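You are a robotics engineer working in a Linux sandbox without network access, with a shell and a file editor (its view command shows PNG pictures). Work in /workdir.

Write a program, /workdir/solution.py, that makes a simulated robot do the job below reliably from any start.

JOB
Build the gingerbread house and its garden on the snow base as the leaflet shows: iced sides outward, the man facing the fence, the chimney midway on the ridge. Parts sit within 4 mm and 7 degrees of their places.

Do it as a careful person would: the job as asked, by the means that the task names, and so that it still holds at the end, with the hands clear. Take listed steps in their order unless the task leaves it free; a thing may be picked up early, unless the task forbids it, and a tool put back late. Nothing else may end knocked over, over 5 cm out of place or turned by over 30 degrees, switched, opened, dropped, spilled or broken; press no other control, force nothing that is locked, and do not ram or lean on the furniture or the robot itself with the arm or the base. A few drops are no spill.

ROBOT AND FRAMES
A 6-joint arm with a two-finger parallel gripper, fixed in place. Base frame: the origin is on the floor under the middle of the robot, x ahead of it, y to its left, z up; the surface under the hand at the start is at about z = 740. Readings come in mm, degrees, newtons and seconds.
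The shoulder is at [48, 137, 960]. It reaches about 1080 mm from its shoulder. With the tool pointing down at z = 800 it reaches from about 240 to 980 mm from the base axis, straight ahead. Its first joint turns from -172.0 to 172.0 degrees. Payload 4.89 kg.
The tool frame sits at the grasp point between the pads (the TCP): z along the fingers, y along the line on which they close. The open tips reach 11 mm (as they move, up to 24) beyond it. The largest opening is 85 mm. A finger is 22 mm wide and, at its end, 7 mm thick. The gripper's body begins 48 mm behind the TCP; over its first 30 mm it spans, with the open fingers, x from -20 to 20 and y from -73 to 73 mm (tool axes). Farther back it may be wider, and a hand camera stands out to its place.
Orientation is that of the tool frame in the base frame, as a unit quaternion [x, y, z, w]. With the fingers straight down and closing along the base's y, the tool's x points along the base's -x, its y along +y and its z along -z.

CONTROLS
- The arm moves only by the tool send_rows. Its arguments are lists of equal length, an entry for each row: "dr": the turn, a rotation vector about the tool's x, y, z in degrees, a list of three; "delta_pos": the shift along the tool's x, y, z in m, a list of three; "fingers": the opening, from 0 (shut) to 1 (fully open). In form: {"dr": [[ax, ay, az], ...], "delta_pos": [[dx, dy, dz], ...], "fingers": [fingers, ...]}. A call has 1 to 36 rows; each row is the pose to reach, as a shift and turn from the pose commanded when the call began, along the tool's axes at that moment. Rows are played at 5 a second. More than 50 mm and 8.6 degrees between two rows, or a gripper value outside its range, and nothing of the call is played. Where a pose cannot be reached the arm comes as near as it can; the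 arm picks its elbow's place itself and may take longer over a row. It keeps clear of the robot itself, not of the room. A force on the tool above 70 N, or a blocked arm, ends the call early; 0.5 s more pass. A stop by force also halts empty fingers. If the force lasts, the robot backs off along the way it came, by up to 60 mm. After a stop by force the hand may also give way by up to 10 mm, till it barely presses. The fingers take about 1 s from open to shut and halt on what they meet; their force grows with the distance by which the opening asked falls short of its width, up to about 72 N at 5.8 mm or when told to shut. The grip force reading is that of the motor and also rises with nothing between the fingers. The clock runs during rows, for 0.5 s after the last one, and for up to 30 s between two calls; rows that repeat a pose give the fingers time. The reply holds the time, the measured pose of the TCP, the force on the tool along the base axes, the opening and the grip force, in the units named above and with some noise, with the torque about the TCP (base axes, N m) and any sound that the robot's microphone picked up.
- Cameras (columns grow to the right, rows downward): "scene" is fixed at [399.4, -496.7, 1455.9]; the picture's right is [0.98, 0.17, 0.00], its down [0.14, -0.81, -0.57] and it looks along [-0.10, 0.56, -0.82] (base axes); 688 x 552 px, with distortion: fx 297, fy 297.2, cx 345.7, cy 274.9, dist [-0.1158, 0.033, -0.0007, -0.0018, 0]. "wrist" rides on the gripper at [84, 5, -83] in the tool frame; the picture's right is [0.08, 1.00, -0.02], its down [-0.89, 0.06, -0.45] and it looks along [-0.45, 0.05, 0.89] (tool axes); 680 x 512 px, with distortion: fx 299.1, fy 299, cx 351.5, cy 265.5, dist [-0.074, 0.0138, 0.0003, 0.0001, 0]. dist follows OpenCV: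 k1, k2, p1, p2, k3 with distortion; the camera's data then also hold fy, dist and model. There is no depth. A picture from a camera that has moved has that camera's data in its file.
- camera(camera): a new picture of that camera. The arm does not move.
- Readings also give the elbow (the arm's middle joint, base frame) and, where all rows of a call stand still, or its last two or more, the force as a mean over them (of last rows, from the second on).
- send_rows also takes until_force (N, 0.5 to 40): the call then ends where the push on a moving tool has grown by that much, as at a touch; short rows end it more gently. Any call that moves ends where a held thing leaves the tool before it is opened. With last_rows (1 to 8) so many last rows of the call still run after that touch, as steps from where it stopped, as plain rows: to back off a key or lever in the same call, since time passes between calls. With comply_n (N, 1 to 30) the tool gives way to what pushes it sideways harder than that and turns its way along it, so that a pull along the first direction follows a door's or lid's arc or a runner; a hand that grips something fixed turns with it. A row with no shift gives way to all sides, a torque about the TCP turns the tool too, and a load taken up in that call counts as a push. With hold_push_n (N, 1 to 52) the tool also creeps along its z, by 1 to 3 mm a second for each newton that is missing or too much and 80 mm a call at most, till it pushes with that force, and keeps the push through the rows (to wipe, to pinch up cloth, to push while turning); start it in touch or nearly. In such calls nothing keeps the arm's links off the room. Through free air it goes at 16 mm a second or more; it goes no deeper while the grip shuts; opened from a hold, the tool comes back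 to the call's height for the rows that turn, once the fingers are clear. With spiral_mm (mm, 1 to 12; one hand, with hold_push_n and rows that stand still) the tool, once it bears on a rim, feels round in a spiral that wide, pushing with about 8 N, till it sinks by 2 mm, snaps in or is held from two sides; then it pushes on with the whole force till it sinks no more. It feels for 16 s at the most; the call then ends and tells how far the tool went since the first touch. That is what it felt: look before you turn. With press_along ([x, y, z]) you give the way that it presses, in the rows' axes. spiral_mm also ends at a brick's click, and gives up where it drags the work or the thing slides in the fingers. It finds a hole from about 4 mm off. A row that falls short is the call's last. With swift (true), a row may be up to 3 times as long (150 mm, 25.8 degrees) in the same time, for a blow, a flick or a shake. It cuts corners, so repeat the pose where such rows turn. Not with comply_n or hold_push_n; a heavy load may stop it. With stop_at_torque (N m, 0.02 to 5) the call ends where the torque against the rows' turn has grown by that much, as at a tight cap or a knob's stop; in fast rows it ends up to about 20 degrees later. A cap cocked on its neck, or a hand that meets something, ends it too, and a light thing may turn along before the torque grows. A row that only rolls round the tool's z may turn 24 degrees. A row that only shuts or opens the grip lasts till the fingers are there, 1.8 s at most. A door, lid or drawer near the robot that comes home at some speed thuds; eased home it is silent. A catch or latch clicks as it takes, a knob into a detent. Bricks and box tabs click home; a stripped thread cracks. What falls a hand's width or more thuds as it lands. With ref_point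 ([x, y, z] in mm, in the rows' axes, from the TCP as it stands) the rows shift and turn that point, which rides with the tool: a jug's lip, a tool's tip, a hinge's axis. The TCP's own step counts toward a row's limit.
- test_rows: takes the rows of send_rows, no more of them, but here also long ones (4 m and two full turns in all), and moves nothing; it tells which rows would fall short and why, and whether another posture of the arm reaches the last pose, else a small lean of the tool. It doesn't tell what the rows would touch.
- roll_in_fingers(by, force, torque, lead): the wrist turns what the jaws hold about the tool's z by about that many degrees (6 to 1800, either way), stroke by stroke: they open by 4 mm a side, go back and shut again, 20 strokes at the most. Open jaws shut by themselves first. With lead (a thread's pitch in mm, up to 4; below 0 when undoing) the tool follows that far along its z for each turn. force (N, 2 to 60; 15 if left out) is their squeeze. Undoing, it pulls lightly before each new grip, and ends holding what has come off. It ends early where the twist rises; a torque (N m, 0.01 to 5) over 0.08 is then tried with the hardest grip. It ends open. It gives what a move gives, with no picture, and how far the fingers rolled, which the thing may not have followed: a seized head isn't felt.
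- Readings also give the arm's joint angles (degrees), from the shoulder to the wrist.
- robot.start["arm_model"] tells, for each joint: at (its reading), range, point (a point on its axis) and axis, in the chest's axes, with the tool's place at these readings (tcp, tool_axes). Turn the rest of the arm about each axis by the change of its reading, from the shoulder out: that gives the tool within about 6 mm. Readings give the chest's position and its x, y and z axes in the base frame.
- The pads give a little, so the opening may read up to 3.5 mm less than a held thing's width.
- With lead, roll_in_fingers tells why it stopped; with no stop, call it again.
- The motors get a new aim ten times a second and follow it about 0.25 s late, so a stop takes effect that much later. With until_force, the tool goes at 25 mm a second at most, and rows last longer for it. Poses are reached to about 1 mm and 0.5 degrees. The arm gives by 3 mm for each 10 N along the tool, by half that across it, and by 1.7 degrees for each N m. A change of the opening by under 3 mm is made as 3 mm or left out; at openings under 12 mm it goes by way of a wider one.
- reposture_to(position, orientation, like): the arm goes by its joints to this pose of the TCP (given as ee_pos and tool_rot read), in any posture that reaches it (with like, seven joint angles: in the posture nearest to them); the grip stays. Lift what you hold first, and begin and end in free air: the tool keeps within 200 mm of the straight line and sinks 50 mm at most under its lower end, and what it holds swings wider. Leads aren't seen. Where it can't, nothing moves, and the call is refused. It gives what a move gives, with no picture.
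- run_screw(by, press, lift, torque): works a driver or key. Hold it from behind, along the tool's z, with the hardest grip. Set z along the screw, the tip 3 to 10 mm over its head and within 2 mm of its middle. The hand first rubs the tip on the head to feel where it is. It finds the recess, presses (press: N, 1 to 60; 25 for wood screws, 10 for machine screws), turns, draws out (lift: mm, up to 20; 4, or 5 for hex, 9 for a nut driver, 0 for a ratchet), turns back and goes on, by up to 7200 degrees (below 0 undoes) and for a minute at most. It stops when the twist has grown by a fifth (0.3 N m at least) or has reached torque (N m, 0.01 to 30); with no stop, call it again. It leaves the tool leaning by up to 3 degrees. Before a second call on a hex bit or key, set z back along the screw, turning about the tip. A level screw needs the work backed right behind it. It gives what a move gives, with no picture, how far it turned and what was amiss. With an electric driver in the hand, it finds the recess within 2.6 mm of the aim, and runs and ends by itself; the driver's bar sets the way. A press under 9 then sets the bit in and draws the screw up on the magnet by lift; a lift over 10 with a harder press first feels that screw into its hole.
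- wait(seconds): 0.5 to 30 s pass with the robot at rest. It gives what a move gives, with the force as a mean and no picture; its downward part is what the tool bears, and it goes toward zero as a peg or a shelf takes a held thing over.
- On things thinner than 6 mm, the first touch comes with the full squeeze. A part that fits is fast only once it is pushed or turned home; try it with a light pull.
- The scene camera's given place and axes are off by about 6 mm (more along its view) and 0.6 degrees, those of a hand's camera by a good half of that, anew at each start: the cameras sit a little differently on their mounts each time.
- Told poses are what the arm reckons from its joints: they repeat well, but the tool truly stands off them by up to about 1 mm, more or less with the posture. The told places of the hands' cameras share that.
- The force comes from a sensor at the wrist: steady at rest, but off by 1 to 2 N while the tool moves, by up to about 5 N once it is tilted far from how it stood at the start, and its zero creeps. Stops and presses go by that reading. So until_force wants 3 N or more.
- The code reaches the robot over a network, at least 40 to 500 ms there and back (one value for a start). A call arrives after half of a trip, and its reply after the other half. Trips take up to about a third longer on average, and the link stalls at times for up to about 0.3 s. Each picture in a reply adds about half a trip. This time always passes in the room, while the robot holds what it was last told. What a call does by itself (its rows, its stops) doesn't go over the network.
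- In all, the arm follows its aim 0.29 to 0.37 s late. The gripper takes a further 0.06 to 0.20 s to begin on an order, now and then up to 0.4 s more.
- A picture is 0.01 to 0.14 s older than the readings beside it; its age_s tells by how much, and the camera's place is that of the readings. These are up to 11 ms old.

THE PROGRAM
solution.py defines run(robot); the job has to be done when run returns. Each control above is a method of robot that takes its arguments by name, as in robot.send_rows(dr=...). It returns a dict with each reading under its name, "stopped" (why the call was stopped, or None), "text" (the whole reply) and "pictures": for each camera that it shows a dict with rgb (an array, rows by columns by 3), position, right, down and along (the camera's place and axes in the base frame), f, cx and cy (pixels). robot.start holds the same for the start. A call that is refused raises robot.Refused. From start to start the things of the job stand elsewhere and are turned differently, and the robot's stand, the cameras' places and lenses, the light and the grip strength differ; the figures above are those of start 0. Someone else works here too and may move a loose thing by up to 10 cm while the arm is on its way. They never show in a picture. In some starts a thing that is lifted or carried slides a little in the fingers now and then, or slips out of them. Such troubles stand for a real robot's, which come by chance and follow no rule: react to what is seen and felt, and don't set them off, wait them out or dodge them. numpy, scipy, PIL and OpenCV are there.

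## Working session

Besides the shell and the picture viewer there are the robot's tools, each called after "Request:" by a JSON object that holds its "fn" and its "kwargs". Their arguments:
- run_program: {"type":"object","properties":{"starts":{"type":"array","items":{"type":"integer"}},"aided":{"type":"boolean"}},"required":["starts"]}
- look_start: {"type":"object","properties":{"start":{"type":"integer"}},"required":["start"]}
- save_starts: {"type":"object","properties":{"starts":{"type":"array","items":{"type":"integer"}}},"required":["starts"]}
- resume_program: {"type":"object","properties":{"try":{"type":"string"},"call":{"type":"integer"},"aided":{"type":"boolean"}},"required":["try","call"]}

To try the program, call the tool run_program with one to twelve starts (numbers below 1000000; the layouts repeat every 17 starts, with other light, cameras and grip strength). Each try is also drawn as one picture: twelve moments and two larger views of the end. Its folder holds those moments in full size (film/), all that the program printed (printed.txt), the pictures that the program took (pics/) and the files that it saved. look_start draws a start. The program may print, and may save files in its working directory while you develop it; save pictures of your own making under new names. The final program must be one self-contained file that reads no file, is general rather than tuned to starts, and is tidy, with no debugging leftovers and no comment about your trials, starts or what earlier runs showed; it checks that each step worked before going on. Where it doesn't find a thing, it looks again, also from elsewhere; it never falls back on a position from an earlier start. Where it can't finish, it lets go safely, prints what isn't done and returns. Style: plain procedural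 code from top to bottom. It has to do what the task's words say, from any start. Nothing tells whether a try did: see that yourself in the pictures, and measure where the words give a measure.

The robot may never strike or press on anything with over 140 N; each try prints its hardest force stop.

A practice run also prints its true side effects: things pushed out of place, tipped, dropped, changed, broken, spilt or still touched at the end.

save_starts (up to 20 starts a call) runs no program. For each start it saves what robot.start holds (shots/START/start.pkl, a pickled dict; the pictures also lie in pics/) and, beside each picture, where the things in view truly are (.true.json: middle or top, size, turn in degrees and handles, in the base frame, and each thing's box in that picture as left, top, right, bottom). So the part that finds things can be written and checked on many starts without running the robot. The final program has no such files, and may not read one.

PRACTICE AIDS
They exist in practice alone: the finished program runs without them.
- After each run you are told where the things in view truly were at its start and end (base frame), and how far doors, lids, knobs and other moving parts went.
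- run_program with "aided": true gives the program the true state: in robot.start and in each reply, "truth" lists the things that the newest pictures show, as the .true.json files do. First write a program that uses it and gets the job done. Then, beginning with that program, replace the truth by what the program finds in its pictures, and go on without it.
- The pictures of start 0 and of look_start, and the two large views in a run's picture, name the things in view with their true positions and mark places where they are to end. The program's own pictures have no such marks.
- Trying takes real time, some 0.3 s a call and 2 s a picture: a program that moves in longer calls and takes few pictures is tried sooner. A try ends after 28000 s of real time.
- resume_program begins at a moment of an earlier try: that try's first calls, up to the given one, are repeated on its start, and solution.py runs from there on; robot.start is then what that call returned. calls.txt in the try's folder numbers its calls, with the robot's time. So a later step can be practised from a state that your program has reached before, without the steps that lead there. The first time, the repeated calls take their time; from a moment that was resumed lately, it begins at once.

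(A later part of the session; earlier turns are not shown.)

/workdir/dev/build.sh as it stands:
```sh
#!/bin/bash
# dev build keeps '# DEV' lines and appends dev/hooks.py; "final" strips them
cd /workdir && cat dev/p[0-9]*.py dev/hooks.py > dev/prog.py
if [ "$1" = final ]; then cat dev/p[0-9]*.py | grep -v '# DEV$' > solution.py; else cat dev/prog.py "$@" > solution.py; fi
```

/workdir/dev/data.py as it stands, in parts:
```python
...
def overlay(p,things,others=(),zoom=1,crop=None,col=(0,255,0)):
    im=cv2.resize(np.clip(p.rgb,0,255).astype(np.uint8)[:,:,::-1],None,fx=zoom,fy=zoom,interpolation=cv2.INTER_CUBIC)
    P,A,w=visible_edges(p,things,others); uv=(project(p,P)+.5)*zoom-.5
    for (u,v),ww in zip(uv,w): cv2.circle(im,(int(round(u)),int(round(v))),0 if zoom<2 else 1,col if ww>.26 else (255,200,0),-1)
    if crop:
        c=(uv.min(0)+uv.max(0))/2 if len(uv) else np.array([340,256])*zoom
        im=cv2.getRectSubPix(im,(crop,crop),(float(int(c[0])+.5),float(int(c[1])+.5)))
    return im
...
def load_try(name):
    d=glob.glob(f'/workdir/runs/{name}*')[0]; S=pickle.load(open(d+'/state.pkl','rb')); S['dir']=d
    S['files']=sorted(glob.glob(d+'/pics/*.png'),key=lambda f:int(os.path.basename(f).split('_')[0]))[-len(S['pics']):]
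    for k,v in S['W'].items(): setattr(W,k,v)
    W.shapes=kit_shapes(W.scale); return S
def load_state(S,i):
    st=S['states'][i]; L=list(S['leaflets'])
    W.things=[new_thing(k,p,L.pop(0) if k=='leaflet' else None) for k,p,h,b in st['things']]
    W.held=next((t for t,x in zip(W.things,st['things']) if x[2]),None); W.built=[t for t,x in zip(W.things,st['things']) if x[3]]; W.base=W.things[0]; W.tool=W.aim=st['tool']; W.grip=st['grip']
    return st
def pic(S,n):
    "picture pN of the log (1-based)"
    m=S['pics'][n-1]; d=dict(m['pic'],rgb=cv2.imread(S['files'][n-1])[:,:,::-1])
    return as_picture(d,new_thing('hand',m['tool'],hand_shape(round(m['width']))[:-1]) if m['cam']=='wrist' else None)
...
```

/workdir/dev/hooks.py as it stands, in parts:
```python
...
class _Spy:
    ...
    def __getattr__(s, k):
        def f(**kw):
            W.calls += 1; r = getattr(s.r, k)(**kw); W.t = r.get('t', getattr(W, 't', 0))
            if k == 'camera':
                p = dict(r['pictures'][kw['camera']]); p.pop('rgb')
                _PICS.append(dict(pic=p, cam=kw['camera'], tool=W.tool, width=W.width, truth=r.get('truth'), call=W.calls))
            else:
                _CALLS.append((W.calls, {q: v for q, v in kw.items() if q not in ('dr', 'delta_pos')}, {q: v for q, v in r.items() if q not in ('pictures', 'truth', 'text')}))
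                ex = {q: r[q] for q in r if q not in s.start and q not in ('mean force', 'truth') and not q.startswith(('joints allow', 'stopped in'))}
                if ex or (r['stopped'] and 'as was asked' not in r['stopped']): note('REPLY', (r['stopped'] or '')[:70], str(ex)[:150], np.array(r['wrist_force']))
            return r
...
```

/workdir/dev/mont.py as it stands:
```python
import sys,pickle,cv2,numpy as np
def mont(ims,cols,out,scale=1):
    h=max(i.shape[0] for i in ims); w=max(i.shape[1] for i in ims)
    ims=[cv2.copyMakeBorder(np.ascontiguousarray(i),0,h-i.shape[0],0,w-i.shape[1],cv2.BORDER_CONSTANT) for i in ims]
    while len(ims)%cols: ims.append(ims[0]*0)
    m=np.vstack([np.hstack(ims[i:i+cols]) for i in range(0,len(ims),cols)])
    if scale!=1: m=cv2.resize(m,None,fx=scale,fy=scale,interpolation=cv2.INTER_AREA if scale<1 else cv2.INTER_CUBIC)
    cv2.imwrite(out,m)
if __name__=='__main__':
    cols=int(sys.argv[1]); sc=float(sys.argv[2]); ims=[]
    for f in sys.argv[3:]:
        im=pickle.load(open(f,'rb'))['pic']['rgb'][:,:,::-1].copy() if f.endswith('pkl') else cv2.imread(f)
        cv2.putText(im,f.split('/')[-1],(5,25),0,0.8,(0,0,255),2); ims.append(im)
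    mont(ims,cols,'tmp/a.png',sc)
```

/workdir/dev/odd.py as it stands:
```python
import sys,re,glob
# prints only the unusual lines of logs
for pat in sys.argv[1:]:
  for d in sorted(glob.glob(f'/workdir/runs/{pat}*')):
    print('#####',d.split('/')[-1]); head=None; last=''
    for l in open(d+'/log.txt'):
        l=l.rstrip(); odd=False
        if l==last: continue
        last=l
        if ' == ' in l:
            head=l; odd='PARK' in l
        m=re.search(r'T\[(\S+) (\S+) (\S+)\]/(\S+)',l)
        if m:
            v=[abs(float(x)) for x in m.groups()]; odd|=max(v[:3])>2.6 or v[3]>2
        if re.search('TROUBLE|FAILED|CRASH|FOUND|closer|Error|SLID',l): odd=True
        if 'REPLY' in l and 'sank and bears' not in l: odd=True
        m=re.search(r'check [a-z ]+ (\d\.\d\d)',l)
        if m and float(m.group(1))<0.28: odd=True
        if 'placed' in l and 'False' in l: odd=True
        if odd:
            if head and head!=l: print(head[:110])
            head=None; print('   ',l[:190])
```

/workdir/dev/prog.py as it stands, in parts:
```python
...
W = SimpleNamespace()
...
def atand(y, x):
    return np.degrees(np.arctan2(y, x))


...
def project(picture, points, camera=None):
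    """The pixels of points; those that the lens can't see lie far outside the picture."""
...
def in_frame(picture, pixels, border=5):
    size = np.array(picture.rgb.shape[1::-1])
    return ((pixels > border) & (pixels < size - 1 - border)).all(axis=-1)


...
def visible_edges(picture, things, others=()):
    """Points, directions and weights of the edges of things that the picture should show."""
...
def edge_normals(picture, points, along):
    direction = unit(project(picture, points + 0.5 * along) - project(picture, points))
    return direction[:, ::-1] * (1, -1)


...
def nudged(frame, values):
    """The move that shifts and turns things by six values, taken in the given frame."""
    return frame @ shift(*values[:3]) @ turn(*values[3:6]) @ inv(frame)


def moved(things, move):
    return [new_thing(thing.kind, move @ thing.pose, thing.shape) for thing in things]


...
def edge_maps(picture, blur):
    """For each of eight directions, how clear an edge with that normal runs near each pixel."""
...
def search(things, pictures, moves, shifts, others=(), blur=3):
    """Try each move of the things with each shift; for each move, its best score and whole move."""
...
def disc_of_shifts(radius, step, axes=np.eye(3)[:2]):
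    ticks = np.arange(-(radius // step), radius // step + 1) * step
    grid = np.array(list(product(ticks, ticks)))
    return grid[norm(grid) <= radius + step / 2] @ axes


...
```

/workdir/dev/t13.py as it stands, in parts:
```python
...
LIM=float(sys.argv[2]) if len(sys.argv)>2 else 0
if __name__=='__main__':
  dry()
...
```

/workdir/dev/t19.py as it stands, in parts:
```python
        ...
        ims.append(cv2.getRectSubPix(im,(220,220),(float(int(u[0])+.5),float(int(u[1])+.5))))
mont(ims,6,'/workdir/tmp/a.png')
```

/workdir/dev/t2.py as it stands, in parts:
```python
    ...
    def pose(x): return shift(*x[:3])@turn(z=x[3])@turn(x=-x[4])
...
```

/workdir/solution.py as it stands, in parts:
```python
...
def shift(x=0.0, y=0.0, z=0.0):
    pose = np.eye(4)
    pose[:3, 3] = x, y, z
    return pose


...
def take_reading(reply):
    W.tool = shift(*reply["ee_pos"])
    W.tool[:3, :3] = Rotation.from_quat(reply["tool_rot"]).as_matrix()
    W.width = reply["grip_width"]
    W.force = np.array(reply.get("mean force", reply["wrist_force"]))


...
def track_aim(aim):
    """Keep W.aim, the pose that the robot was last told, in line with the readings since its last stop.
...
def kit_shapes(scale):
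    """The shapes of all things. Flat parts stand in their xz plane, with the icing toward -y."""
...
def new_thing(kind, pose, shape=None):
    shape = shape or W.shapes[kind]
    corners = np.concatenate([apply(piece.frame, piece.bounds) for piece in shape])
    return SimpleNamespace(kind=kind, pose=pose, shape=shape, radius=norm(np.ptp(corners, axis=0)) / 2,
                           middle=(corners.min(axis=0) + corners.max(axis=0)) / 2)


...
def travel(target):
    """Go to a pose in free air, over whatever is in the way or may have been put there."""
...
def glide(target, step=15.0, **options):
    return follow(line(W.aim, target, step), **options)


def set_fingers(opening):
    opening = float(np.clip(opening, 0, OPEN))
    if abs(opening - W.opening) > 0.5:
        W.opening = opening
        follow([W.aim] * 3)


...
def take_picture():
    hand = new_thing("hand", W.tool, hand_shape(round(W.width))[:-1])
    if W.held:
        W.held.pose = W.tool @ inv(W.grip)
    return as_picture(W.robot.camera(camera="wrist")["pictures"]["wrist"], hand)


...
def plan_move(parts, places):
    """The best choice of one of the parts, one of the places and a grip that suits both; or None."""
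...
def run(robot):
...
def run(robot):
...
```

View /workdir/runs/015_start214/film.png

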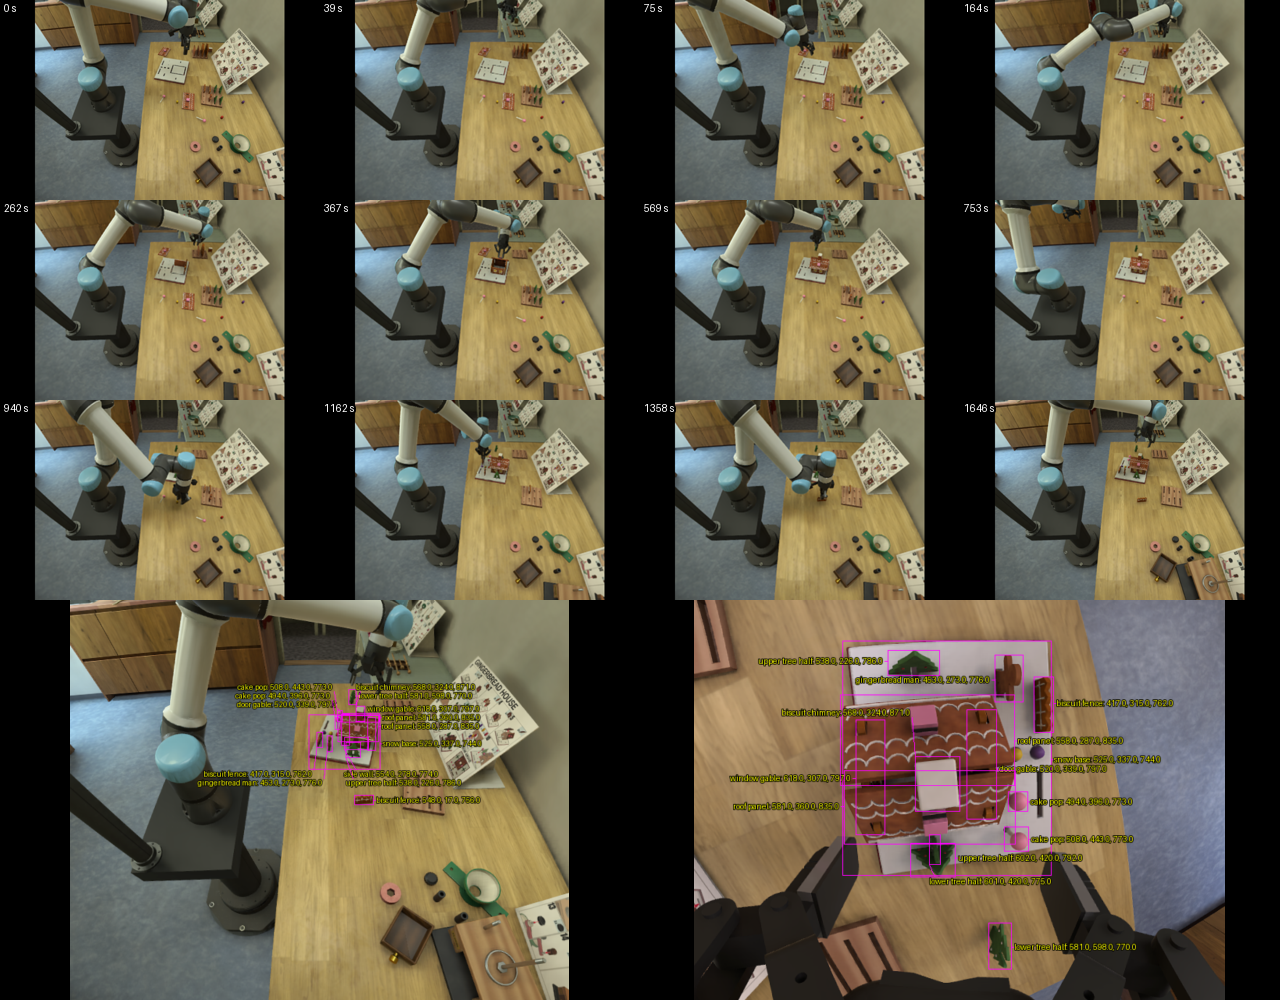

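```bash
cd /workdir
sed -i "s/not q.startswith(('joints allow', 'stopped in'))/not q.startswith(('joints allow', 'stopped in', 'stops so'))/" dev/hooks.py
cd dev && cat > t20.py <<'E'
from data import *
S=load_try(sys.argv[1]); ims=[]
for n in eval(sys.argv[2]):
    i=[k for k,s in enumerate(S['states']) if s['pics']==n][0]; load_state(S,i); p=pic(S,n)
    im=overlay(p,[W.held],W.things,zoom=2)[150:850,560:840]; cv2.putText(im,str(n),(5,20),0,.6,(0,0,255),2); ims.append(im)
mont(ims,6,'/workdir/tmp/a.png')
E
python t20.py 015_start214 "(83,88,89,200,204,212)"
```

```text
(no output)
```

View /workdir/tmp/a.png

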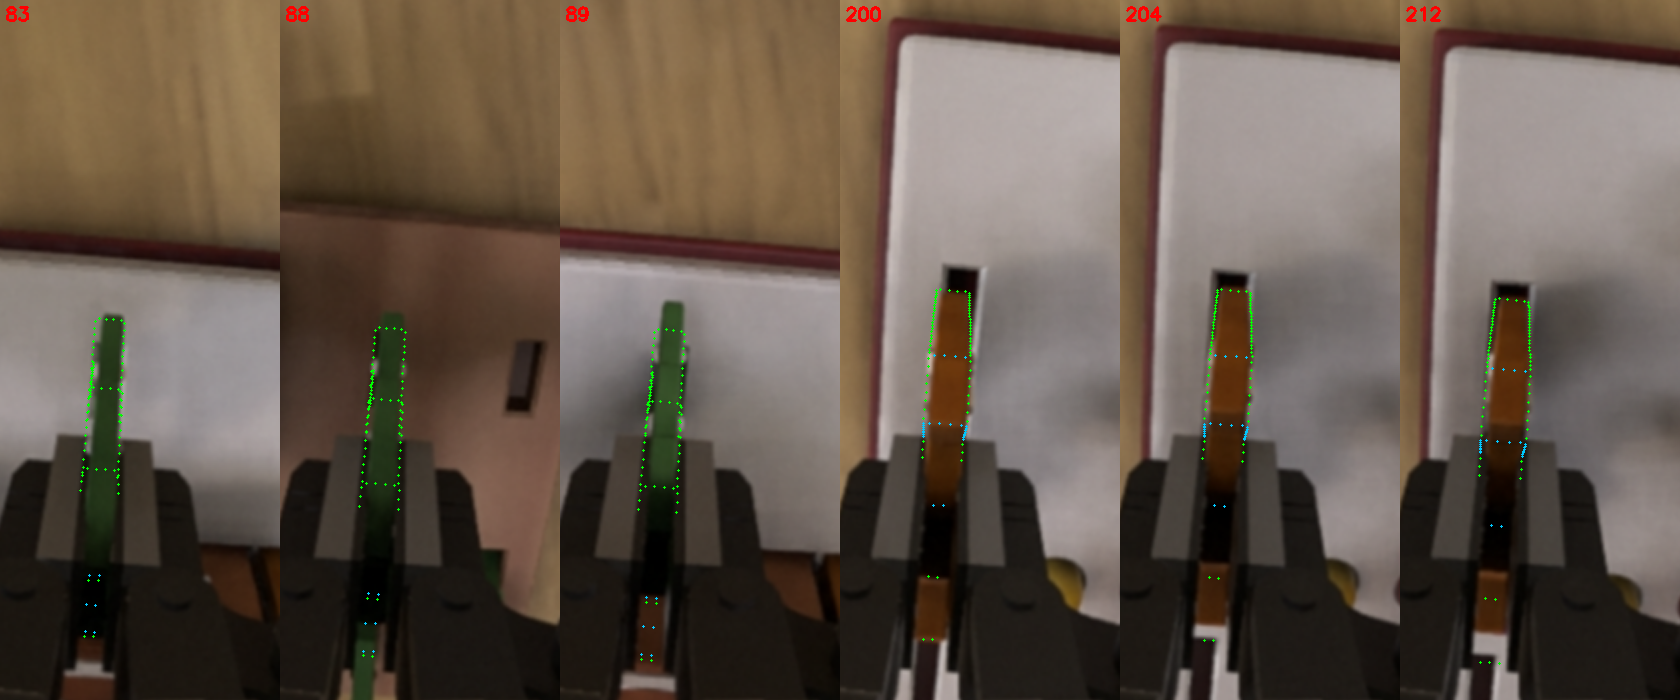

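```bash
cd /workdir/dev && cat > t21.py <<'E'
from data import *
for name,rng in (('015_start213',list(range(79,92))+list(range(315,328))+list(range(380,412))),('015_start214',list(range(500,516)))):
    S=load_try(name)
    for c,kw,r in S['calls']:
        if c in rng: print(c,kw,'t%.1f'%r['t'],r['grip_width'],r['finger_force'],r['wrist_force'],r['ft_torque'],r.get('mean force'),(r['stopped'] or '')[17:50])
E
python t21.py; sed -n 382p ../runs/015_start213/calls.txt | cut -c1-600
```

```text
80 {'fingers': [0.2894996640509116]} t202.1 25.3 0.0 [-0.6, -0.6, 0.6] [0.06, -0.06, 0.02] None 
81 {'fingers': [0.2894996640509116, 0.2894996640509116, 0.2894996640509116], 'until_force': 6} t204.7 25.3 0.0 [-0.4, -1.0, 0.1] [0.15, -0.05, 0.01] None 
82 {'fingers': [0.030676134639146927, 0.030676134639146927, 0.030676134639146927]} t207.3 5.1 21.4 [-0.8, -1.5, 0.3] [0.17, -0.12, 0.01] [-0.62, -1.39, 0.65] 
83 {'fingers': [0.030676134639146927, 0.030676134639146927], 'until_force': 20} t208.8 5.1 21.2 [-0.4, -1.2, -0.6] [0.17, -0.04, 0.0] None 
84 {'fingers': [0.030676134639146927]} t209.9 5.1 21.8 [-0.6, -0.3, -0.4] [0.05, -0.05, -0.01] None 
86 {'fingers': [0.030676134639146927, 0.030676134639146927, 0.030676134639146927, 0.030676134639146927, 0.030676134639146927, 0.030676134639146927, 0.030676134639146927, 0.030676134639146927, 0.030676134639146927, 0.030676134639146927, 0.030676134639146927, 0.030676134639146927, 0.030676134639146927, 0.030676134639146927]} t214.0 5.1 22.2 [-0.2, -1.2, 0.4] [0.16, -0.04, 0.01] [-0.23, -1.06, 0.19] 
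87 {'fingers': [0.030676134639146927]} t215.0 5.1 21.9 [0.2, -0.5, 0.4] [0.06, 0.04, 0.05] None 
89 {'fingers': [0.030676134639146927]} t216.6 5.1 22.0 [-0.3, -0.8, 0.6] [0.1, -0.03, 0.0] None 
90 {'fingers': [0.030676134639146927, 0.030676134639146927, 0.030676134639146927, 0.030676134639146927, 0.030676134639146927, 0.030676134639146927, 0.030676134639146927, 0.030676134639146927], 'until_force': 9} t219.3 5.1 21.5 [-0.3, -0.4, 1.2] [0.13, -0.06, 0.01] None  the force on the tool changed by
91 {'fingers': [0.27176470588235296, 0.27176470588235296, 0.27176470588235296]} t221.3 22.7 0.0 [-0.6, -0.6, 0.3] [0.09, -0.07, 0.02] [-0.47, -0.66, 0.4] 
315 {'fingers': [0.38933637247062863]} t632.9 32.8 0.0 [-0.2, -0.2, 1.2] [0.04, -0.03, 0.01] None 
316 {'fingers': [0.38933637247062863, 0.38933637247062863], 'until_force': 6} t634.7 32.8 0.1 [-0.4, 0.1, 0.3] [0.0, -0.07, 0.01] None 
317 {'fingers': [0.1481599018823933, 0.1481599018823933, 0.1481599018823933]} t636.7 14.4 5.0 [-0.3, -0.2, 0.7] [0.03, -0.05, 0.0] [-0.61, -0.09, 0.49] 
318 {'fingers': [0.1481599018823933, 0.1481599018823933], 'until_force': 20} t638.4 14.4 4.9 [-0.4, -0.4, -0.4] [0.08, -0.05, 0.0] None 
319 {'fingers': [0.1481599018823933]} t639.4 14.4 5.0 [-0.1, -0.2, 0.6] [0.03, -0.02, -0.01] None 
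321 {'fingers': [0.1481599018823933, 0.1481599018823933, 0.1481599018823933, 0.1481599018823933, 0.1481599018823933, 0.1481599018823933, 0.1481599018823933, 0.1481599018823933, 0.1481599018823933, 0.1481599018823933, 0.1481599018823933, 0.1481599018823933, 0.1481599018823933, 0.1481599018823933, 0.1481599018823933, 0.1481599018823933, 0.1481599018823933, 0.1481599018823933, 0.1481599018823933, 0.1481599018823933, 0.1481599018823933, 0.1481599018823933, 0.1481599018823933, 0.1481599018823933, 0.1481599018823933, 0.1481599018823933, 0.1481599018823933, 0.1481599018823933, 0.1481599018823933, 0.1481599018823933, 0.1481599018823933, 0.1481599018823933, 0.1481599018823933, 0.1481599018823933, 0.1481599018823933, 0.1481599018823933]} t648.0 14.4 5.3 [-1.0, -0.5, 0.9] [0.08, -0.14, -0.01] None 
322 {'fingers': [0.1481599018823933, 0.1481599018823933, 0.1481599018823933, 0.1481599018823933, 0.1481599018823933, 0.1481599018823933, 0.1481599018823933, 0.1481599018823933, 0.1481599018823933, 0.1481599018823933, 0.1481599018823933, 0.1481599018823933, 0.1481599018823933]} t651.5 14.4 5.2 [-0.6, -0.3, 0.5] [0.05, -0.08, 0.0] [-0.25, -0.31, 0.49] 
323 {'fingers': [0.1481599018823933]} t652.5 14.4 4.8 [-0.2, -0.8, 1.1] [0.13, -0.05, 0.02] None 
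325 {'fingers': [0.1481599018823933]} t654.1 14.4 5.7 [-0.2, -0.4, 0.2] [0.07, -0.05, 0.0] None 
326 {'fingers': [0.1481599018823933, 0.1481599018823933, 0.1481599018823933, 0.1481599018823933, 0.1481599018823933, 0.1481599018823933, 0.1481599018823933, 0.1481599018823933], 'until_force': 9} t656.8 14.4 5.1 [0.3, -0.6, 1.1] [0.13, -0.02, -0.01] None  the force on the tool changed by
327 {'fingers': [0.3811764705882353, 0.3811764705882353, 0.3811764705882353]} t659.1 32.8 0.0 [-0.3, -0.8, 0.8] [0.14, -0.05, -0.01] [0.07, -0.74, 0.9] 
380 {'fingers': [0.4546831437652724]} t776.9 38.7 0.1 [-0.2, 0.4, 1.4] [-0.01, -0.04, -0.03] None 
381 {'fingers': [0.4546831437652724, 0.4546831437652724], 'until_force': 6} t778.6 38.7 0.1 [-0.4, 0.2, 1.4] [0.02, -0.04, -0.01] None 
382 {'fingers': [0.21350667317703712, 0.21350667317703712, 0.21350667317703712]} t780.8 19.2 1.5 [-0.1, 0.1, 1.6] [0.05, -0.01, -0.02] [-0.12, 0.14, 1.6]  the held thing left the tool; th
383 {'fingers': [0.21350667317703712, 0.21350667317703712], 'until_force': 20} t782.4 18.9 1.5 [-0.3, -0.1, 0.2] [0.0, -0.07, -0.03] None 
384 {'fingers': [0.21350667317703712]} t783.4 18.9 1.2 [-0.7, 0.2, 0.0] [-0.05, -0.13, 0.0] None 
386 {'fingers': [0.21350667317703712, 0.21350667317703712, 0.21350667317703712, 0.21350667317703712, 0.21350667317703712, 0.21350667317703712, 0.21350667317703712, 0.21350667317703712, 0.21350667317703712, 0.21350667317703712, 0.21350667317703712, 0.21350667317703712, 0.21350667317703712, 0.21350667317703712, 0.21350667317703712, 0.21350667317703712, 0.21350667317703712, 0.21350667317703712, 0.21350667317703712, 0.21350667317703712, 0.21350667317703712, 0.21350667317703712, 0.21350667317703712, 0.21350667317703712, 0.21350667317703712, 0.21350667317703712, 0.21350667317703712, 0.21350667317703712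, 0.21350667317703712, 0.21350667317703712, 0.21350667317703712, 0.21350667317703712, 0.21350667317703712, 0.21350667317703712, 0.21350667317703712]} t792.0 18.9 1.5 [-1.3, 0.3, 1.5] [-0.08, 0.06, -0.06] [-1.48, 0.05, 1.36] 
387 {'fingers': [0.21350667317703712]} t793.1 18.9 1.1 [-1.8, -0.5, 1.5] [-0.03, 0.03, 0.04] None 
389 {'fingers': [0.21350667317703712]} t794.7 18.9 1.3 [-1.9, -0.1, 1.5] [-0.05, 0.03, -0.01] None 
390 {'fingers': [0.21350667317703712, 0.21350667317703712, 0.21350667317703712, 0.21350667317703712, 0.21350667317703712, 0.21350667317703712, 0.21350667317703712, 0.21350667317703712], 'until_force': 9} t797.2 18.9 1.7 [-1.8, -0.5, 3.1] [-0.03, -0.03, 0.05] None 
391 {'fingers': [0.43764705882352944, 0.43764705882352944, 0.43764705882352944]} t799.2 37.6 0.0 [-1.7, -0.6, 1.3] [-0.02, 0.01, 0.05] [-1.63, -0.4, 1.65] 
392 {'fingers': [0.43764705882352944, 0.43764705882352944]} t800.4 37.6 0.0 [-1.5, -0.2, 0.8] [-0.05, -0.04, -0.02] None 
394 {'fingers': [0.43764705882352944, 0.43764705882352944, 0.43764705882352944, 0.43764705882352944, 0.43764705882352944, 0.43764705882352944]} t802.9 37.6 0.0 [-1.8, -0.6, 1.1] [-0.02, -0.02, 0.06] [-1.85, -0.33, 1.05] 
396 {'fingers': [0.43764705882352944, 0.43764705882352944, 0.43764705882352944, 0.43764705882352944, 0.43764705882352944, 0.43764705882352944, 0.43764705882352944, 0.43764705882352944, 0.43764705882352944, 0.43764705882352944, 0.43764705882352944, 0.43764705882352944, 0.43764705882352944, 0.43764705882352944, 0.43764705882352944, 0.43764705882352944, 0.43764705882352944, 0.43764705882352944, 0.43764705882352944, 0.43764705882352944, 0.43764705882352944, 0.43764705882352944, 0.43764705882352944, 0.43764705882352944, 0.43764705882352944, 0.43764705882352944, 0.43764705882352944, 0.43764705882352944, 0.43764705882352944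, 0.43764705882352944, 0.43764705882352944, 0.43764705882352944]} t812.4 37.6 0.1 [-0.3, -0.5, 0.8] [0.11, -0.06, -0.02] [0.02, -0.89, 0.31] 
397 {'fingers': [0.4546831437652724, 0.4546831437652724, 0.4546831437652724]} t813.9 37.6 0.0 [-0.3, -1.0, 0.3] [0.18, -0.06, -0.02] [-0.24, -0.83, 0.64] 
399 {'fingers': [0.4546831437652724, 0.4546831437652724, 0.4546831437652724, 0.4546831437652724, 0.4546831437652724, 0.4546831437652724]} t816.3 37.6 0.1 [0.1, -0.9, 0.6] [0.17, 0.0, -0.01] [-0.09, -0.92, 0.8] 
401 {'fingers': [0.4546831437652724]} t817.8 37.6 0.1 [0.0, -0.4, 0.8] [0.08, -0.02, 0.0] None 
402 {'fingers': [0.4546831437652724, 0.4546831437652724], 'until_force': 6} t819.6 37.6 0.0 [0.0, -0.9, 0.9] [0.16, -0.03, -0.01] None 
403 {'fingers': [0.21350667317703712, 0.21350667317703712, 0.21350667317703712]} t821.7 20.3 1.0 [0.2, -0.8, 1.0] [0.16, -0.01, -0.01] [-0.02, -0.78, 1.03]  the held thing left the tool; th
404 {'fingers': [0.21350667317703712, 0.21350667317703712], 'until_force': 20} t823.3 19.2 1.8 [-0.2, -0.9, 0.3] [0.15, -0.05, -0.02] None 
405 {'fingers': [0.21350667317703712]} t824.4 19.2 1.5 [0.0, -0.5, 0.6] [0.11, -0.02, -0.02] None 
407 {'fingers': [0.21350667317703712, 0.21350667317703712, 0.21350667317703712, 0.21350667317703712, 0.21350667317703712, 0.21350667317703712, 0.21350667317703712, 0.21350667317703712, 0.21350667317703712, 0.21350667317703712, 0.21350667317703712, 0.21350667317703712, 0.21350667317703712, 0.21350667317703712, 0.21350667317703712, 0.21350667317703712, 0.21350667317703712, 0.21350667317703712, 0.21350667317703712, 0.21350667317703712, 0.21350667317703712, 0.21350667317703712, 0.21350667317703712, 0.21350667317703712, 0.21350667317703712, 0.21350667317703712, 0.21350667317703712, 0.21350667317703712, 0.21350667317703712, 0.21350667317703712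, 0.21350667317703712]} t832.0 19.2 1.5 [-0.7, -0.5, 0.2] [0.07, -0.11, 0.0] [-0.03, -0.6, 0.08] 
409 {'fingers': [0.21350667317703712, 0.21350667317703712, 0.21350667317703712, 0.21350667317703712, 0.21350667317703712, 0.21350667317703712, 0.21350667317703712, 0.21350667317703712, 0.21350667317703712, 0.21350667317703712, 0.21350667317703712, 0.21350667317703712, 0.21350667317703712]} t835.9 19.2 1.7 [0.2, -0.2, 0.4] [0.03, 0.02, -0.03] [0.28, 0.0, 0.49] 
410 {'fingers': [1.0, 1.0, 1.0]} t838.4 85.1 0.0 [0.5, 0.0, 0.4] [-0.01, 0.06, -0.04] [0.22, -0.05, 0.44] 
500 {'fingers': [0.4560508933912413, 0.4560508933912413, 0.4560508933912413, 0.4560508933912413, 0.4560508933912413, 0.4560508933912413]} t1031.0 39.2 0.0 [2.8, 0.1, 1.1] [-0.15, 0.09, 0.17] [2.93, 0.06, 0.73] 
502 {'fingers': [0.4560508933912413]} t1032.4 39.2 0.1 [3.0, -0.6, 0.2] [-0.06, 0.19, 0.12] None 
503 {'fingers': [0.4560508933912413, 0.4560508933912413], 'until_force': 6} t1034.1 39.2 0.0 [3.7, -0.4, 0.2] [-0.07, 0.22, 0.18] None 
504 {'fingers': [0.21487442280300595, 0.21487442280300595, 0.21487442280300595]} t1036.0 19.6 2.4 [3.8, -0.1, 0.3] [-0.11, 0.25, 0.21] [3.77, -0.19, 0.24] 
505 {'fingers': [0.21487442280300595, 0.21487442280300595], 'until_force': 20} t1037.5 19.6 2.5 [3.2, 0.1, -0.3] [-0.1, 0.23, 0.18] None 
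506 {'fingers': [0.21487442280300595]} t1038.5 19.6 2.0 [3.0, -0.4, 0.3] [-0.09, 0.17, 0.1] None 
508 {'fingers': [0.21487442280300595, 0.21487442280300595, 0.21487442280300595, 0.21487442280300595, 0.21487442280300595, 0.21487442280300595, 0.21487442280300595, 0.21487442280300595, 0.21487442280300595, 0.21487442280300595, 0.21487442280300595, 0.21487442280300595, 0.21487442280300595, 0.21487442280300595, 0.21487442280300595, 0.21487442280300595, 0.21487442280300595, 0.21487442280300595, 0.21487442280300595, 0.21487442280300595, 0.21487442280300595, 0.21487442280300595, 0.21487442280300595, 0.21487442280300595, 0.21487442280300595, 0.21487442280300595, 0.21487442280300595, 0.21487442280300595, 0.21487442280300595, 0.21487442280300595, 0.21487442280300595, 0.21487442280300595, 0.21487442280300595]} t1046.5 19.6 3.1 [-2.0, 0.0, 1.1] [0.04, -0.18, 0.14] [-1.7, 0.01, 0.53] 
509 {'fingers': [0.21487442280300595]} t1047.5 19.6 2.3 [-1.3, 0.0, 1.1] [0.05, -0.09, 0.1] None 
511 {'fingers': [0.21487442280300595]} t1049.0 19.6 1.9 [-1.1, 0.0, 1.0] [0.04, -0.08, 0.08] None 
512 {'fingers': [0.21487442280300595, 0.21487442280300595, 0.21487442280300595, 0.21487442280300595, 0.21487442280300595, 0.21487442280300595, 0.21487442280300595, 0.21487442280300595], 'until_force': 9} t1051.4 19.2 1.9 [-1.4, -0.1, 2.7] [0.03, -0.14, 0.13] None 
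513 {'fingers': [0.4423529411764706, 0.4423529411764706, 0.4423529411764706]} t1053.2 38.0 0.1 [-1.5, -0.1, 1.1] [0.04, -0.13, 0.13] [-1.63, -0.12, 1.37] 
514 {'fingers': [0.4423529411764706, 0.4423529411764706]} t1054.5 38.0 0.0 [-1.2, -0.6, 0.5] [0.1, -0.12, 0.12] None 
382 780.8 s send_rows
```

```bash
cd /workdir/dev && sed -i "s/if q not in ('dr', 'delta_pos')}/if q not in ('dr', 'delta_pos', 'fingers')}/" hooks.py && cat > t21.py <<'E'
from data import *
import re
for name in sys.argv[1:]:
    S=load_try(name); C={c:r for c,kw,r in S['calls']}; out=[]
    for s in S['states']:
        t=s['text'].split()
        if '==' in t: kind=' '.join(x for x in t[4:6] if x[0].isalpha())
        if 'lifted' in t: r=C[int(t[0][1:])-1]; out.append('%s %.1f/%.1f'%(kind[:9],r['grip_width'],r['finger_force']))
    print(name,round(W.scale,3),'; '.join(out))
E
python t21.py 015_start213 015_start214
```

```text
015_start213 0.944 window ga 5.1/21.8; side wall 6.1/22.6; side wall 6.1/23.3; door gabl 4.8/21.1; roof 20.0/10.1; roof 20.0/10.5; chimney 25.6/13.2; lower tre 5.1/22.7; lower tre 5.1/22.0; upper tre 5.1/22.6; upper tre 5.1/22.7; purple gu 14.4/5.0; yellow gu 14.4/2.6; red gumdr 14.4/5.3; pop 18.9/1.2; PARK pop 19.2/1.5; pop 19.2/1.5; man 6.1/23.0; fence 6.4/23.1; fence 6.4/22.2; fence 6.4/22.9
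015_start214 0.949 window ga 6.0/34.6; side wall 5.6/35.5; side wall 4.8/34.9; door gabl 6.4/36.7; roof 19.6/13.1; roof 19.6/14.7; chimney 26.0/22.0; lower tre 4.4/35.0; lower tre 4.8/20.7; upper tre 4.4/35.6; upper tre 4.4/35.6; purple gu 14.8/8.9; yellow gu 14.8/4.7; red gumdr 14.4/6.6; pop 19.6/2.0; pop 19.2/3.3; man 5.2/33.2; fence 6.0/36.0; fence 6.0/36.7; fence 6.0/37.4; fence 6.0/35.2
```

```bash
cd /workdir/dev && head -30 x7.py | cut -c1-220
```

```text
def run(robot):
    import pickle
    W.robot=robot; take_reading(robot.start); W.opening=85; T0=W.tool.copy(); cmd=T0.copy(); out=[]
    def step(D,tag,**kw):
        nonlocal cmd
        r=robot.send_rows(dr=[rotvec(d).tolist() for d in D],delta_pos=[(d[:3,3]/1000).tolist() for d in D],fingers=[1.0]*len(D),**kw); take_reading(r); cmd=cmd@D[-1]
        out.append((tag,cmd.copy(),W.tool.copy(),r['joint angles'],r['t']))
    step([shift(z=40),shift(z=80)],'down')
    for tag,d in (('x',shift(.2)),('y',shift(0,.2)),('z',shift(z=.2)),('ry',turn(y=.1)),('rx',turn(x=.1))):
        for k in range(12): step([d],tag+'+')
        for k in range(12): step([inv(d)],tag+'-')
    rng=np.random.default_rng(0)
    for k in range(12):
        d=shift(*rng.normal(0,8,3))@turn(*rng.normal(0,2,3)); step([d],'away'); step([inv(d)],'back')
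    for k in range(10): step([shift(z=3)],'z3')
    pickle.dump(out,open('servo.pkl','wb'))
    print(robot.start['arm_model'])
```

```bash
cd /workdir/dev && cat > xbuild.py <<'E'
# xbuild.py TRY CALL extra.py : solution.py = prog + restore() of the state logged at/before CALL + extra
from data import *
import base64,zlib,subprocess
S=load_try(sys.argv[1]); call=int(sys.argv[2])
st=[s for s in S['states'] if int(s['text'].split()[0][1:])<=call][-1]; print(st['text'][:100])
blob=base64.b64encode(zlib.compress(pickle.dumps((S['W'],st,S['leaflets'])))).decode()
open('/workdir/tmp/restore.py','w').write(f'''
def restore(robot):
    import base64,zlib
    w,st,L=_pk.loads(zlib.decompress(base64.b64decode("{blob}")))
    for k,v in w.items(): setattr(W,k,v)
    W.shapes=kit_shapes(W.scale); W.robot=robot; W.track=[]; W.clouds=[]; W.missed=None; W.lost=[]
    W.things=[new_thing(k,p,L.pop(0) if k=='leaflet' else None) for k,p,h,b in st['things']]
    W.held=next((t for t,x in zip(W.things,st['things']) if x[2]),None); W.built=[t for t,x in zip(W.things,st['things']) if x[3]]; W.base=W.things[0]; W.grip=st['grip']
    take_reading(robot.start); track_aim(W.tool); W.opening=W.width
''')
subprocess.run(['/workdir/dev/build.sh','tmp/restore.py','dev/'+sys.argv[3]])
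E
cat > x8.py <<'E'
def _run(robot):
    restore(robot)
    for kind,shorts in (('pop',(2.5,5.6,12)),('purple gumdrop',(2,5.1,12)),('yellow gumdrop',(3,)),('red gumdrop',(3.6,)),('roof',(3,6.1,20)),('chimney',(2,5.1,20)),('fence',(2,7))):
        part=[t for t in W.things if t.kind==kind][0]
        plan=plan_move([part],[part.pose]); g=plan.start@plan.grip
        travel(g@shift(z=-50)); set_fingers(plan.width+16); glide(g,until_force=6)
        for s in shorts:
            set_fingers(plan.width-s); r=robot.wait(seconds=1); print(kind,round(plan.width,1),s,r['grip_width'],r['finger_force'],r.get('heard'))
        take_picture(); set_fingers(plan.width+16); take_picture(); glide(g@shift(z=-50))
E
python xbuild.py 015_start213 74 x8.py
```

```text
c74 p37 t186 == window gable 3.55 [6.8 0.0 79.9] [12.6 8.4 -32.7] [-1.6 14.9 -96.1]
```

Request:
{"fn": "resume_program", "kwargs": {"try": "015_start213", "call": 74, "aided": true}}

```text
start 213: the program ran to its end; ended at 187 s after 1 calls; force stops 0; side effects: none; picture: runs/016_start213/film.png
truly, at the start (base frame, mm): snow base middle [691.0, 259.0, 741.0], turned -78.0 degrees; window gable middle [831.0, 503.0, 792.0], turned 56.0 degrees; door gable middle [801.0, 523.0, 792.0], turned 56.0 degrees; side wall middle [772.0, 543.0, 769.0], turned 56.0 degrees; roof panel middle [604.0, 485.0, 743.0], turned -110.0 degrees; lower tree half middle [812.0, 16.0, 770.0], turned 92.0 degrees; upper tree half middle [814.0, -69.0, 769.0], turned -88.0 degrees; biscuit fence middle [740.0, 14.0, 757.0], turned 92.0 degrees; cake pop middle [881.0, -160.0, 740.0], turned 90.0 degrees; side wall middle [742.0, 563.0, 769.0], turned -124.0 degrees; roof panel middle [594.0, -129.0, 743.0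], turned 103.0 degrees; lower tree half middle [776.0, 15.0, 770.0], turned 92.0 degrees; upper tree half middle [779.0, -70.0, 769.0], turned -88.0 degrees; biscuit fence middle [704.0, 12.0, 757.0], turned 92.0 degrees; cake pop middle [826.0, -189.0, 740.0], turned -152.0 degrees; gingerbread man middle [743.0, -71.0, 771.0], turned 92.0 degrees
truly, at the end (base frame, mm): snow base middle [691.0, 259.0, 741.0], turned -78.0 degrees; window gable middle [831.0, 503.0, 792.0], turned 56.0 degrees; door gable middle [801.0, 523.0, 792.0], turned 56.0 degrees; side wall middle [772.0, 543.0, 769.0], turned 56.0 degrees; roof panel middle [604.0, 485.0, 743.0], turned -110.0 degrees; lower tree half middle [812.0, 16.0, 770.0], turned 92.0 degrees; upper tree half middle [814.0, -69.0, 769.0], turned -88.0 degrees; biscuit fence middle [740.0, 14.0, 757.0], turned 92.0 degrees; cake pop middle [881.0, -160.0, 740.0], turned 90.0 degrees; side wall middle [742.0, 563.0, 769.0], turned -124.0 degrees; roof panel middle [594.0, -129.0, 743.0], turned 103.0 degrees; lower tree half middle [776.0, 15.0, 770.0], turned 92.0 degrees; upper tree half middle [779.0, -70.0, 769.0], turned -88.0 degrees; biscuit fence middle [704.0, 12.0, 757.0], turned 92.0 degrees; cake pop middle [826.0, -189.0, 740.0], turned -152.0 degrees; gingerbread man middle [743.0, -71.0, 771.0], turned 92.0 degrees
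for row in rows],
                              delta_pos=[(row[:3, 3] / 1000).tolist() for row in rows],
                              fingers=[W.opening / OPEN] * len(rows), **options)
  File "solution.py", line 1788, in f
    W.calls += 1; r = getattr(s.r, k)(**kw); W.t = r.get('t', getattr(W, 't', 0))
                      ~~~~~~~~~~~~~~~^^^^^^
           ~~~~~~~~~~~~^^
Refused: 1.0011764705882353 is not a number from 0 to 1

real 1 cpu 1 troubles 0
```

```bash
cd /workdir/dev && sed -i 's/W.opening=W.width$/W.opening=min(85,W.width)/' xbuild.py && python xbuild.py 015_start213 74 x8.py
```

```text
c74 p37 t186 == window gable 3.55 [6.8 0.0 79.9] [12.6 8.4 -32.7] [-1.6 14.9 -96.1]
```

Request:
{"fn": "resume_program", "kwargs": {"try": "015_start213", "call": 74, "aided": true}}

```text
start 213: the program ran to its end; ended at 363 s after 79 calls; force stops 0; side effects: none; picture: runs/017_start213/film.png
truly, at the start (base frame, mm): snow base middle [691.0, 259.0, 741.0], turned -78.0 degrees; window gable middle [831.0, 503.0, 792.0], turned 56.0 degrees; door gable middle [801.0, 523.0, 792.0], turned 56.0 degrees; side wall middle [772.0, 543.0, 769.0], turned 56.0 degrees; roof panel middle [604.0, 485.0, 743.0], turned -110.0 degrees; lower tree half middle [812.0, 16.0, 770.0], turned 92.0 degrees; upper tree half middle [814.0, -69.0, 769.0], turned -88.0 degrees; biscuit fence middle [740.0, 14.0, 757.0], turned 92.0 degrees; cake pop middle [881.0, -160.0, 740.0], turned 90.0 degrees; side wall middle [742.0, 563.0, 769.0], turned -124.0 degrees; roof panel middle [594.0, -129.0, 743.0], turned 103.0 degrees; lower tree half middle [776.0, 15.0, 770.0], turned 92.0 degrees; upper tree half middle [779.0, -70.0, 769.0], turned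 -88.0 degrees; biscuit fence middle [704.0, 12.0, 757.0], turned 92.0 degrees; cake pop middle [826.0, -189.0, 740.0], turned -152.0 degrees; gingerbread man middle [743.0, -71.0, 771.0], turned 92.0 degrees
truly, at the end (base frame, mm): snow base middle [691.0, 259.0, 741.0], turned -78.0 degrees; window gable middle [831.0, 503.0, 792.0], turned 56.0 degrees; door gable middle [801.0, 523.0, 792.0], turned 56.0 degrees; side wall middle [772.0, 543.0, 769.0], turned 56.0 degrees; roof panel middle [604.0, 485.0, 743.0], turned -110.0 degrees; lower tree half middle [812.0, 16.0, 770.0], turned 92.0 degrees; upper tree half middle [814.0, -69.0, 769.0], turned -88.0 degrees; biscuit fence middle [740.0, 14.0, 757.0], turned 92.0 degrees; cake pop middle [880.0, -160.0, 739.0], turned 90.0 degrees; side wall middle [742.0, 563.0, 769.0], turned -124.0 degrees; roof panel middle [594.0, -129.0, 743.0], turned 103.0 degrees; lower tree half middle [776.0, 15.0, 770.0], turned 92.0 degrees; upper tree half middle [779.0, -70.0, 769.0], turned -88.0 degrees; biscuit fence middle [704.0, 12.0, 757.0], turned 92.0 degrees; cake pop middle [826.0, -189.0, 740.0], turned -152.0 degrees; gingerbread man middle [743.0, -71.0, 771.0], turned 92.0 degrees
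pop 20.6 2.5 19.2 1.6 None
pop 20.6 5.6 17.9 6.2 None
pop 20.6 12 15.2 17.7 None
purple gumdrop 15.1 2 14.4 2.8 None
purple gumdrop 15.1 5.1 14.1 11.1 None
purple gumdrop 15.1 12 12.8 24.0 None
yellow gumdrop 15.1 3 14.1 5.3 None
red gumdrop 15.1 3.6 14.4 6.5 None
roof 20.8 3 20.0 6.0 None
roof 20.8 6.1 19.5 13.9 None
roof 20.8 20 19.5 24.3 None
chimney 24.4 2 25.6 8.4 None
chimney 24.4 5.1 25.3 18.2 None
chimney 24.4 20 25.3 24.1 None
fence 6.6 2 6.4 4.0 None
fence 6.6 7 6.4 4.4 None
real 160 cpu 16 troubles 0
```

```bash
cd /workdir/dev && cat > t22.py <<'E'
from data import *
S=load_try('017_start213'); ims=[]
for n in (1,2,3,4,9,10):
    ims.append(cv2.resize(cv2.imread(S['files'][n-1])[210:390,270:430],None,fx=2,fy=2,interpolation=cv2.INTER_CUBIC))
mont(ims,6,'/workdir/tmp/a.png')
E
python t22.py
```

```text
(no output)
```

View /workdir/tmp/a.png

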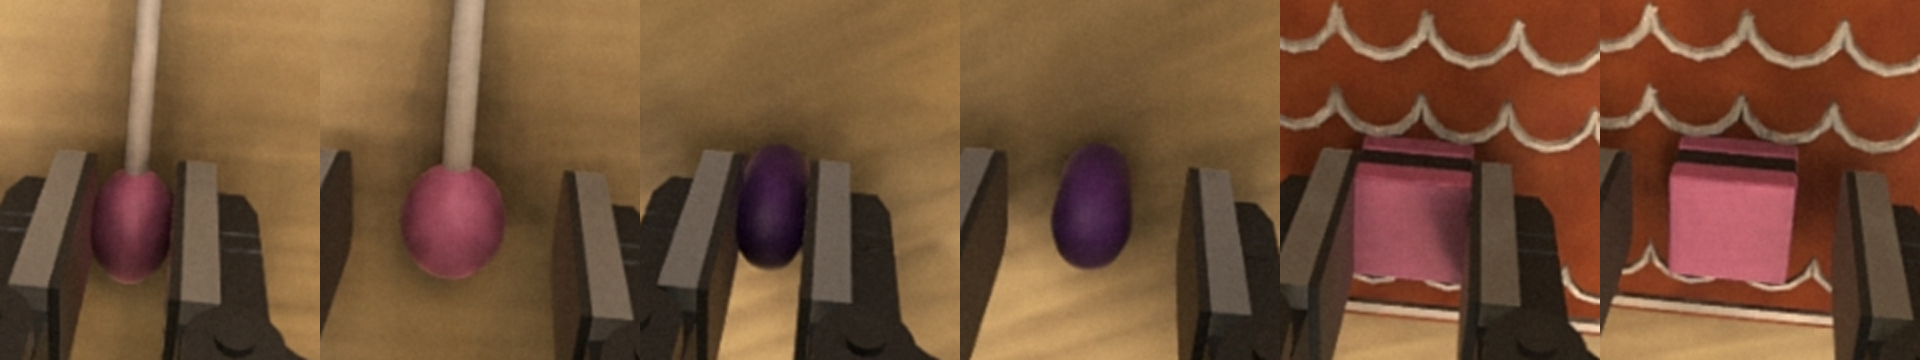

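```bash
cd /workdir
cd dev && cat > t23.py <<'E'
from data import *
import re,time
def slide_scores(picture,part,angles,shifts):
    tool=W.tool; pivot=tool@shift(z=15); out=[]
    for a in angles:
        mv=nudged(pivot,(0,0,0,0,a,0)); th=moved([part],mv)
        points,along,weight=visible_edges(picture,th)
        normals=edge_normals(picture,points,along); weight=np.sqrt(weight)*normals[:,1]**4
        k=weight>0.1; k&=np.cumsum(k)%(k.sum()//150+1)==0; points,normals,weight=points[k],normals[k],weight[k]
        bins=np.round(atand(normals[:,1],normals[:,0])/22.5).astype(int)%8
        px=project(picture,points+(shifts@tool[:3,:3].T)[:,None]); ins=in_frame(picture,px,0); px=np.round(px*ins[...,None]).astype(int)
        out.append((edge_maps(picture,2)[bins,px[...,1],px[...,0]]*ins)@weight/(weight.sum()+1)/120)
    return np.array(out)
def cases(names):
    for name in names:
        S=load_try(name)
        for i,s in enumerate(S['states']):
            if ' lifted ' in s['text'] or ' in hand ' in s['text']:
                load_state(S,i); m=re.search(r'T\[(.*)\]/(\S+)',s['text'])
                T=np.array(m.group(1).split(),float) if m else np.zeros(3)
                yield name[-3:],s['pics'],'L' if 'lifted' in s['text'] else 'H',pic(S,s['pics']),(W.held.pose[:3,:3]@T)@W.tool[:3,:3]
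if __name__=='__main__':
  shifts=disc_of_shifts(24,0.7,np.eye(3)[::2]); ims=[]
  for name,n,tag,p,T in cases(sys.argv[1:]):
    if tag=='L': continue
    sc=slide_scores(p,W.held,[0],shifts)[0]
    im=np.zeros((71,71)); ij=np.round(shifts/0.7).astype(int)+35; im[ij[:,2],ij[:,0]]=sc
    im=cv2.applyColorMap(cv2.resize(np.clip(im/sc.max()*255,0,255).astype(np.uint8),None,fx=2.5,fy=2.5),cv2.COLORMAP_JET)
    cv2.circle(im,(int((T[0]/.7+35.5)*2.5),int((T[2]/.7+35.5)*2.5)),6,(255,255,255),1); cv2.putText(im,f'{n} {W.held.kind[:8]} {sc.max():.2f}',(2,12),0,.45,(255,255,255),1); ims.append(im)
  mont(ims,10,'/workdir/tmp/a.png')
E
OMP_NUM_THREADS=1 python t23.py 015_start213 015_start214
```

```text
(no output)
```

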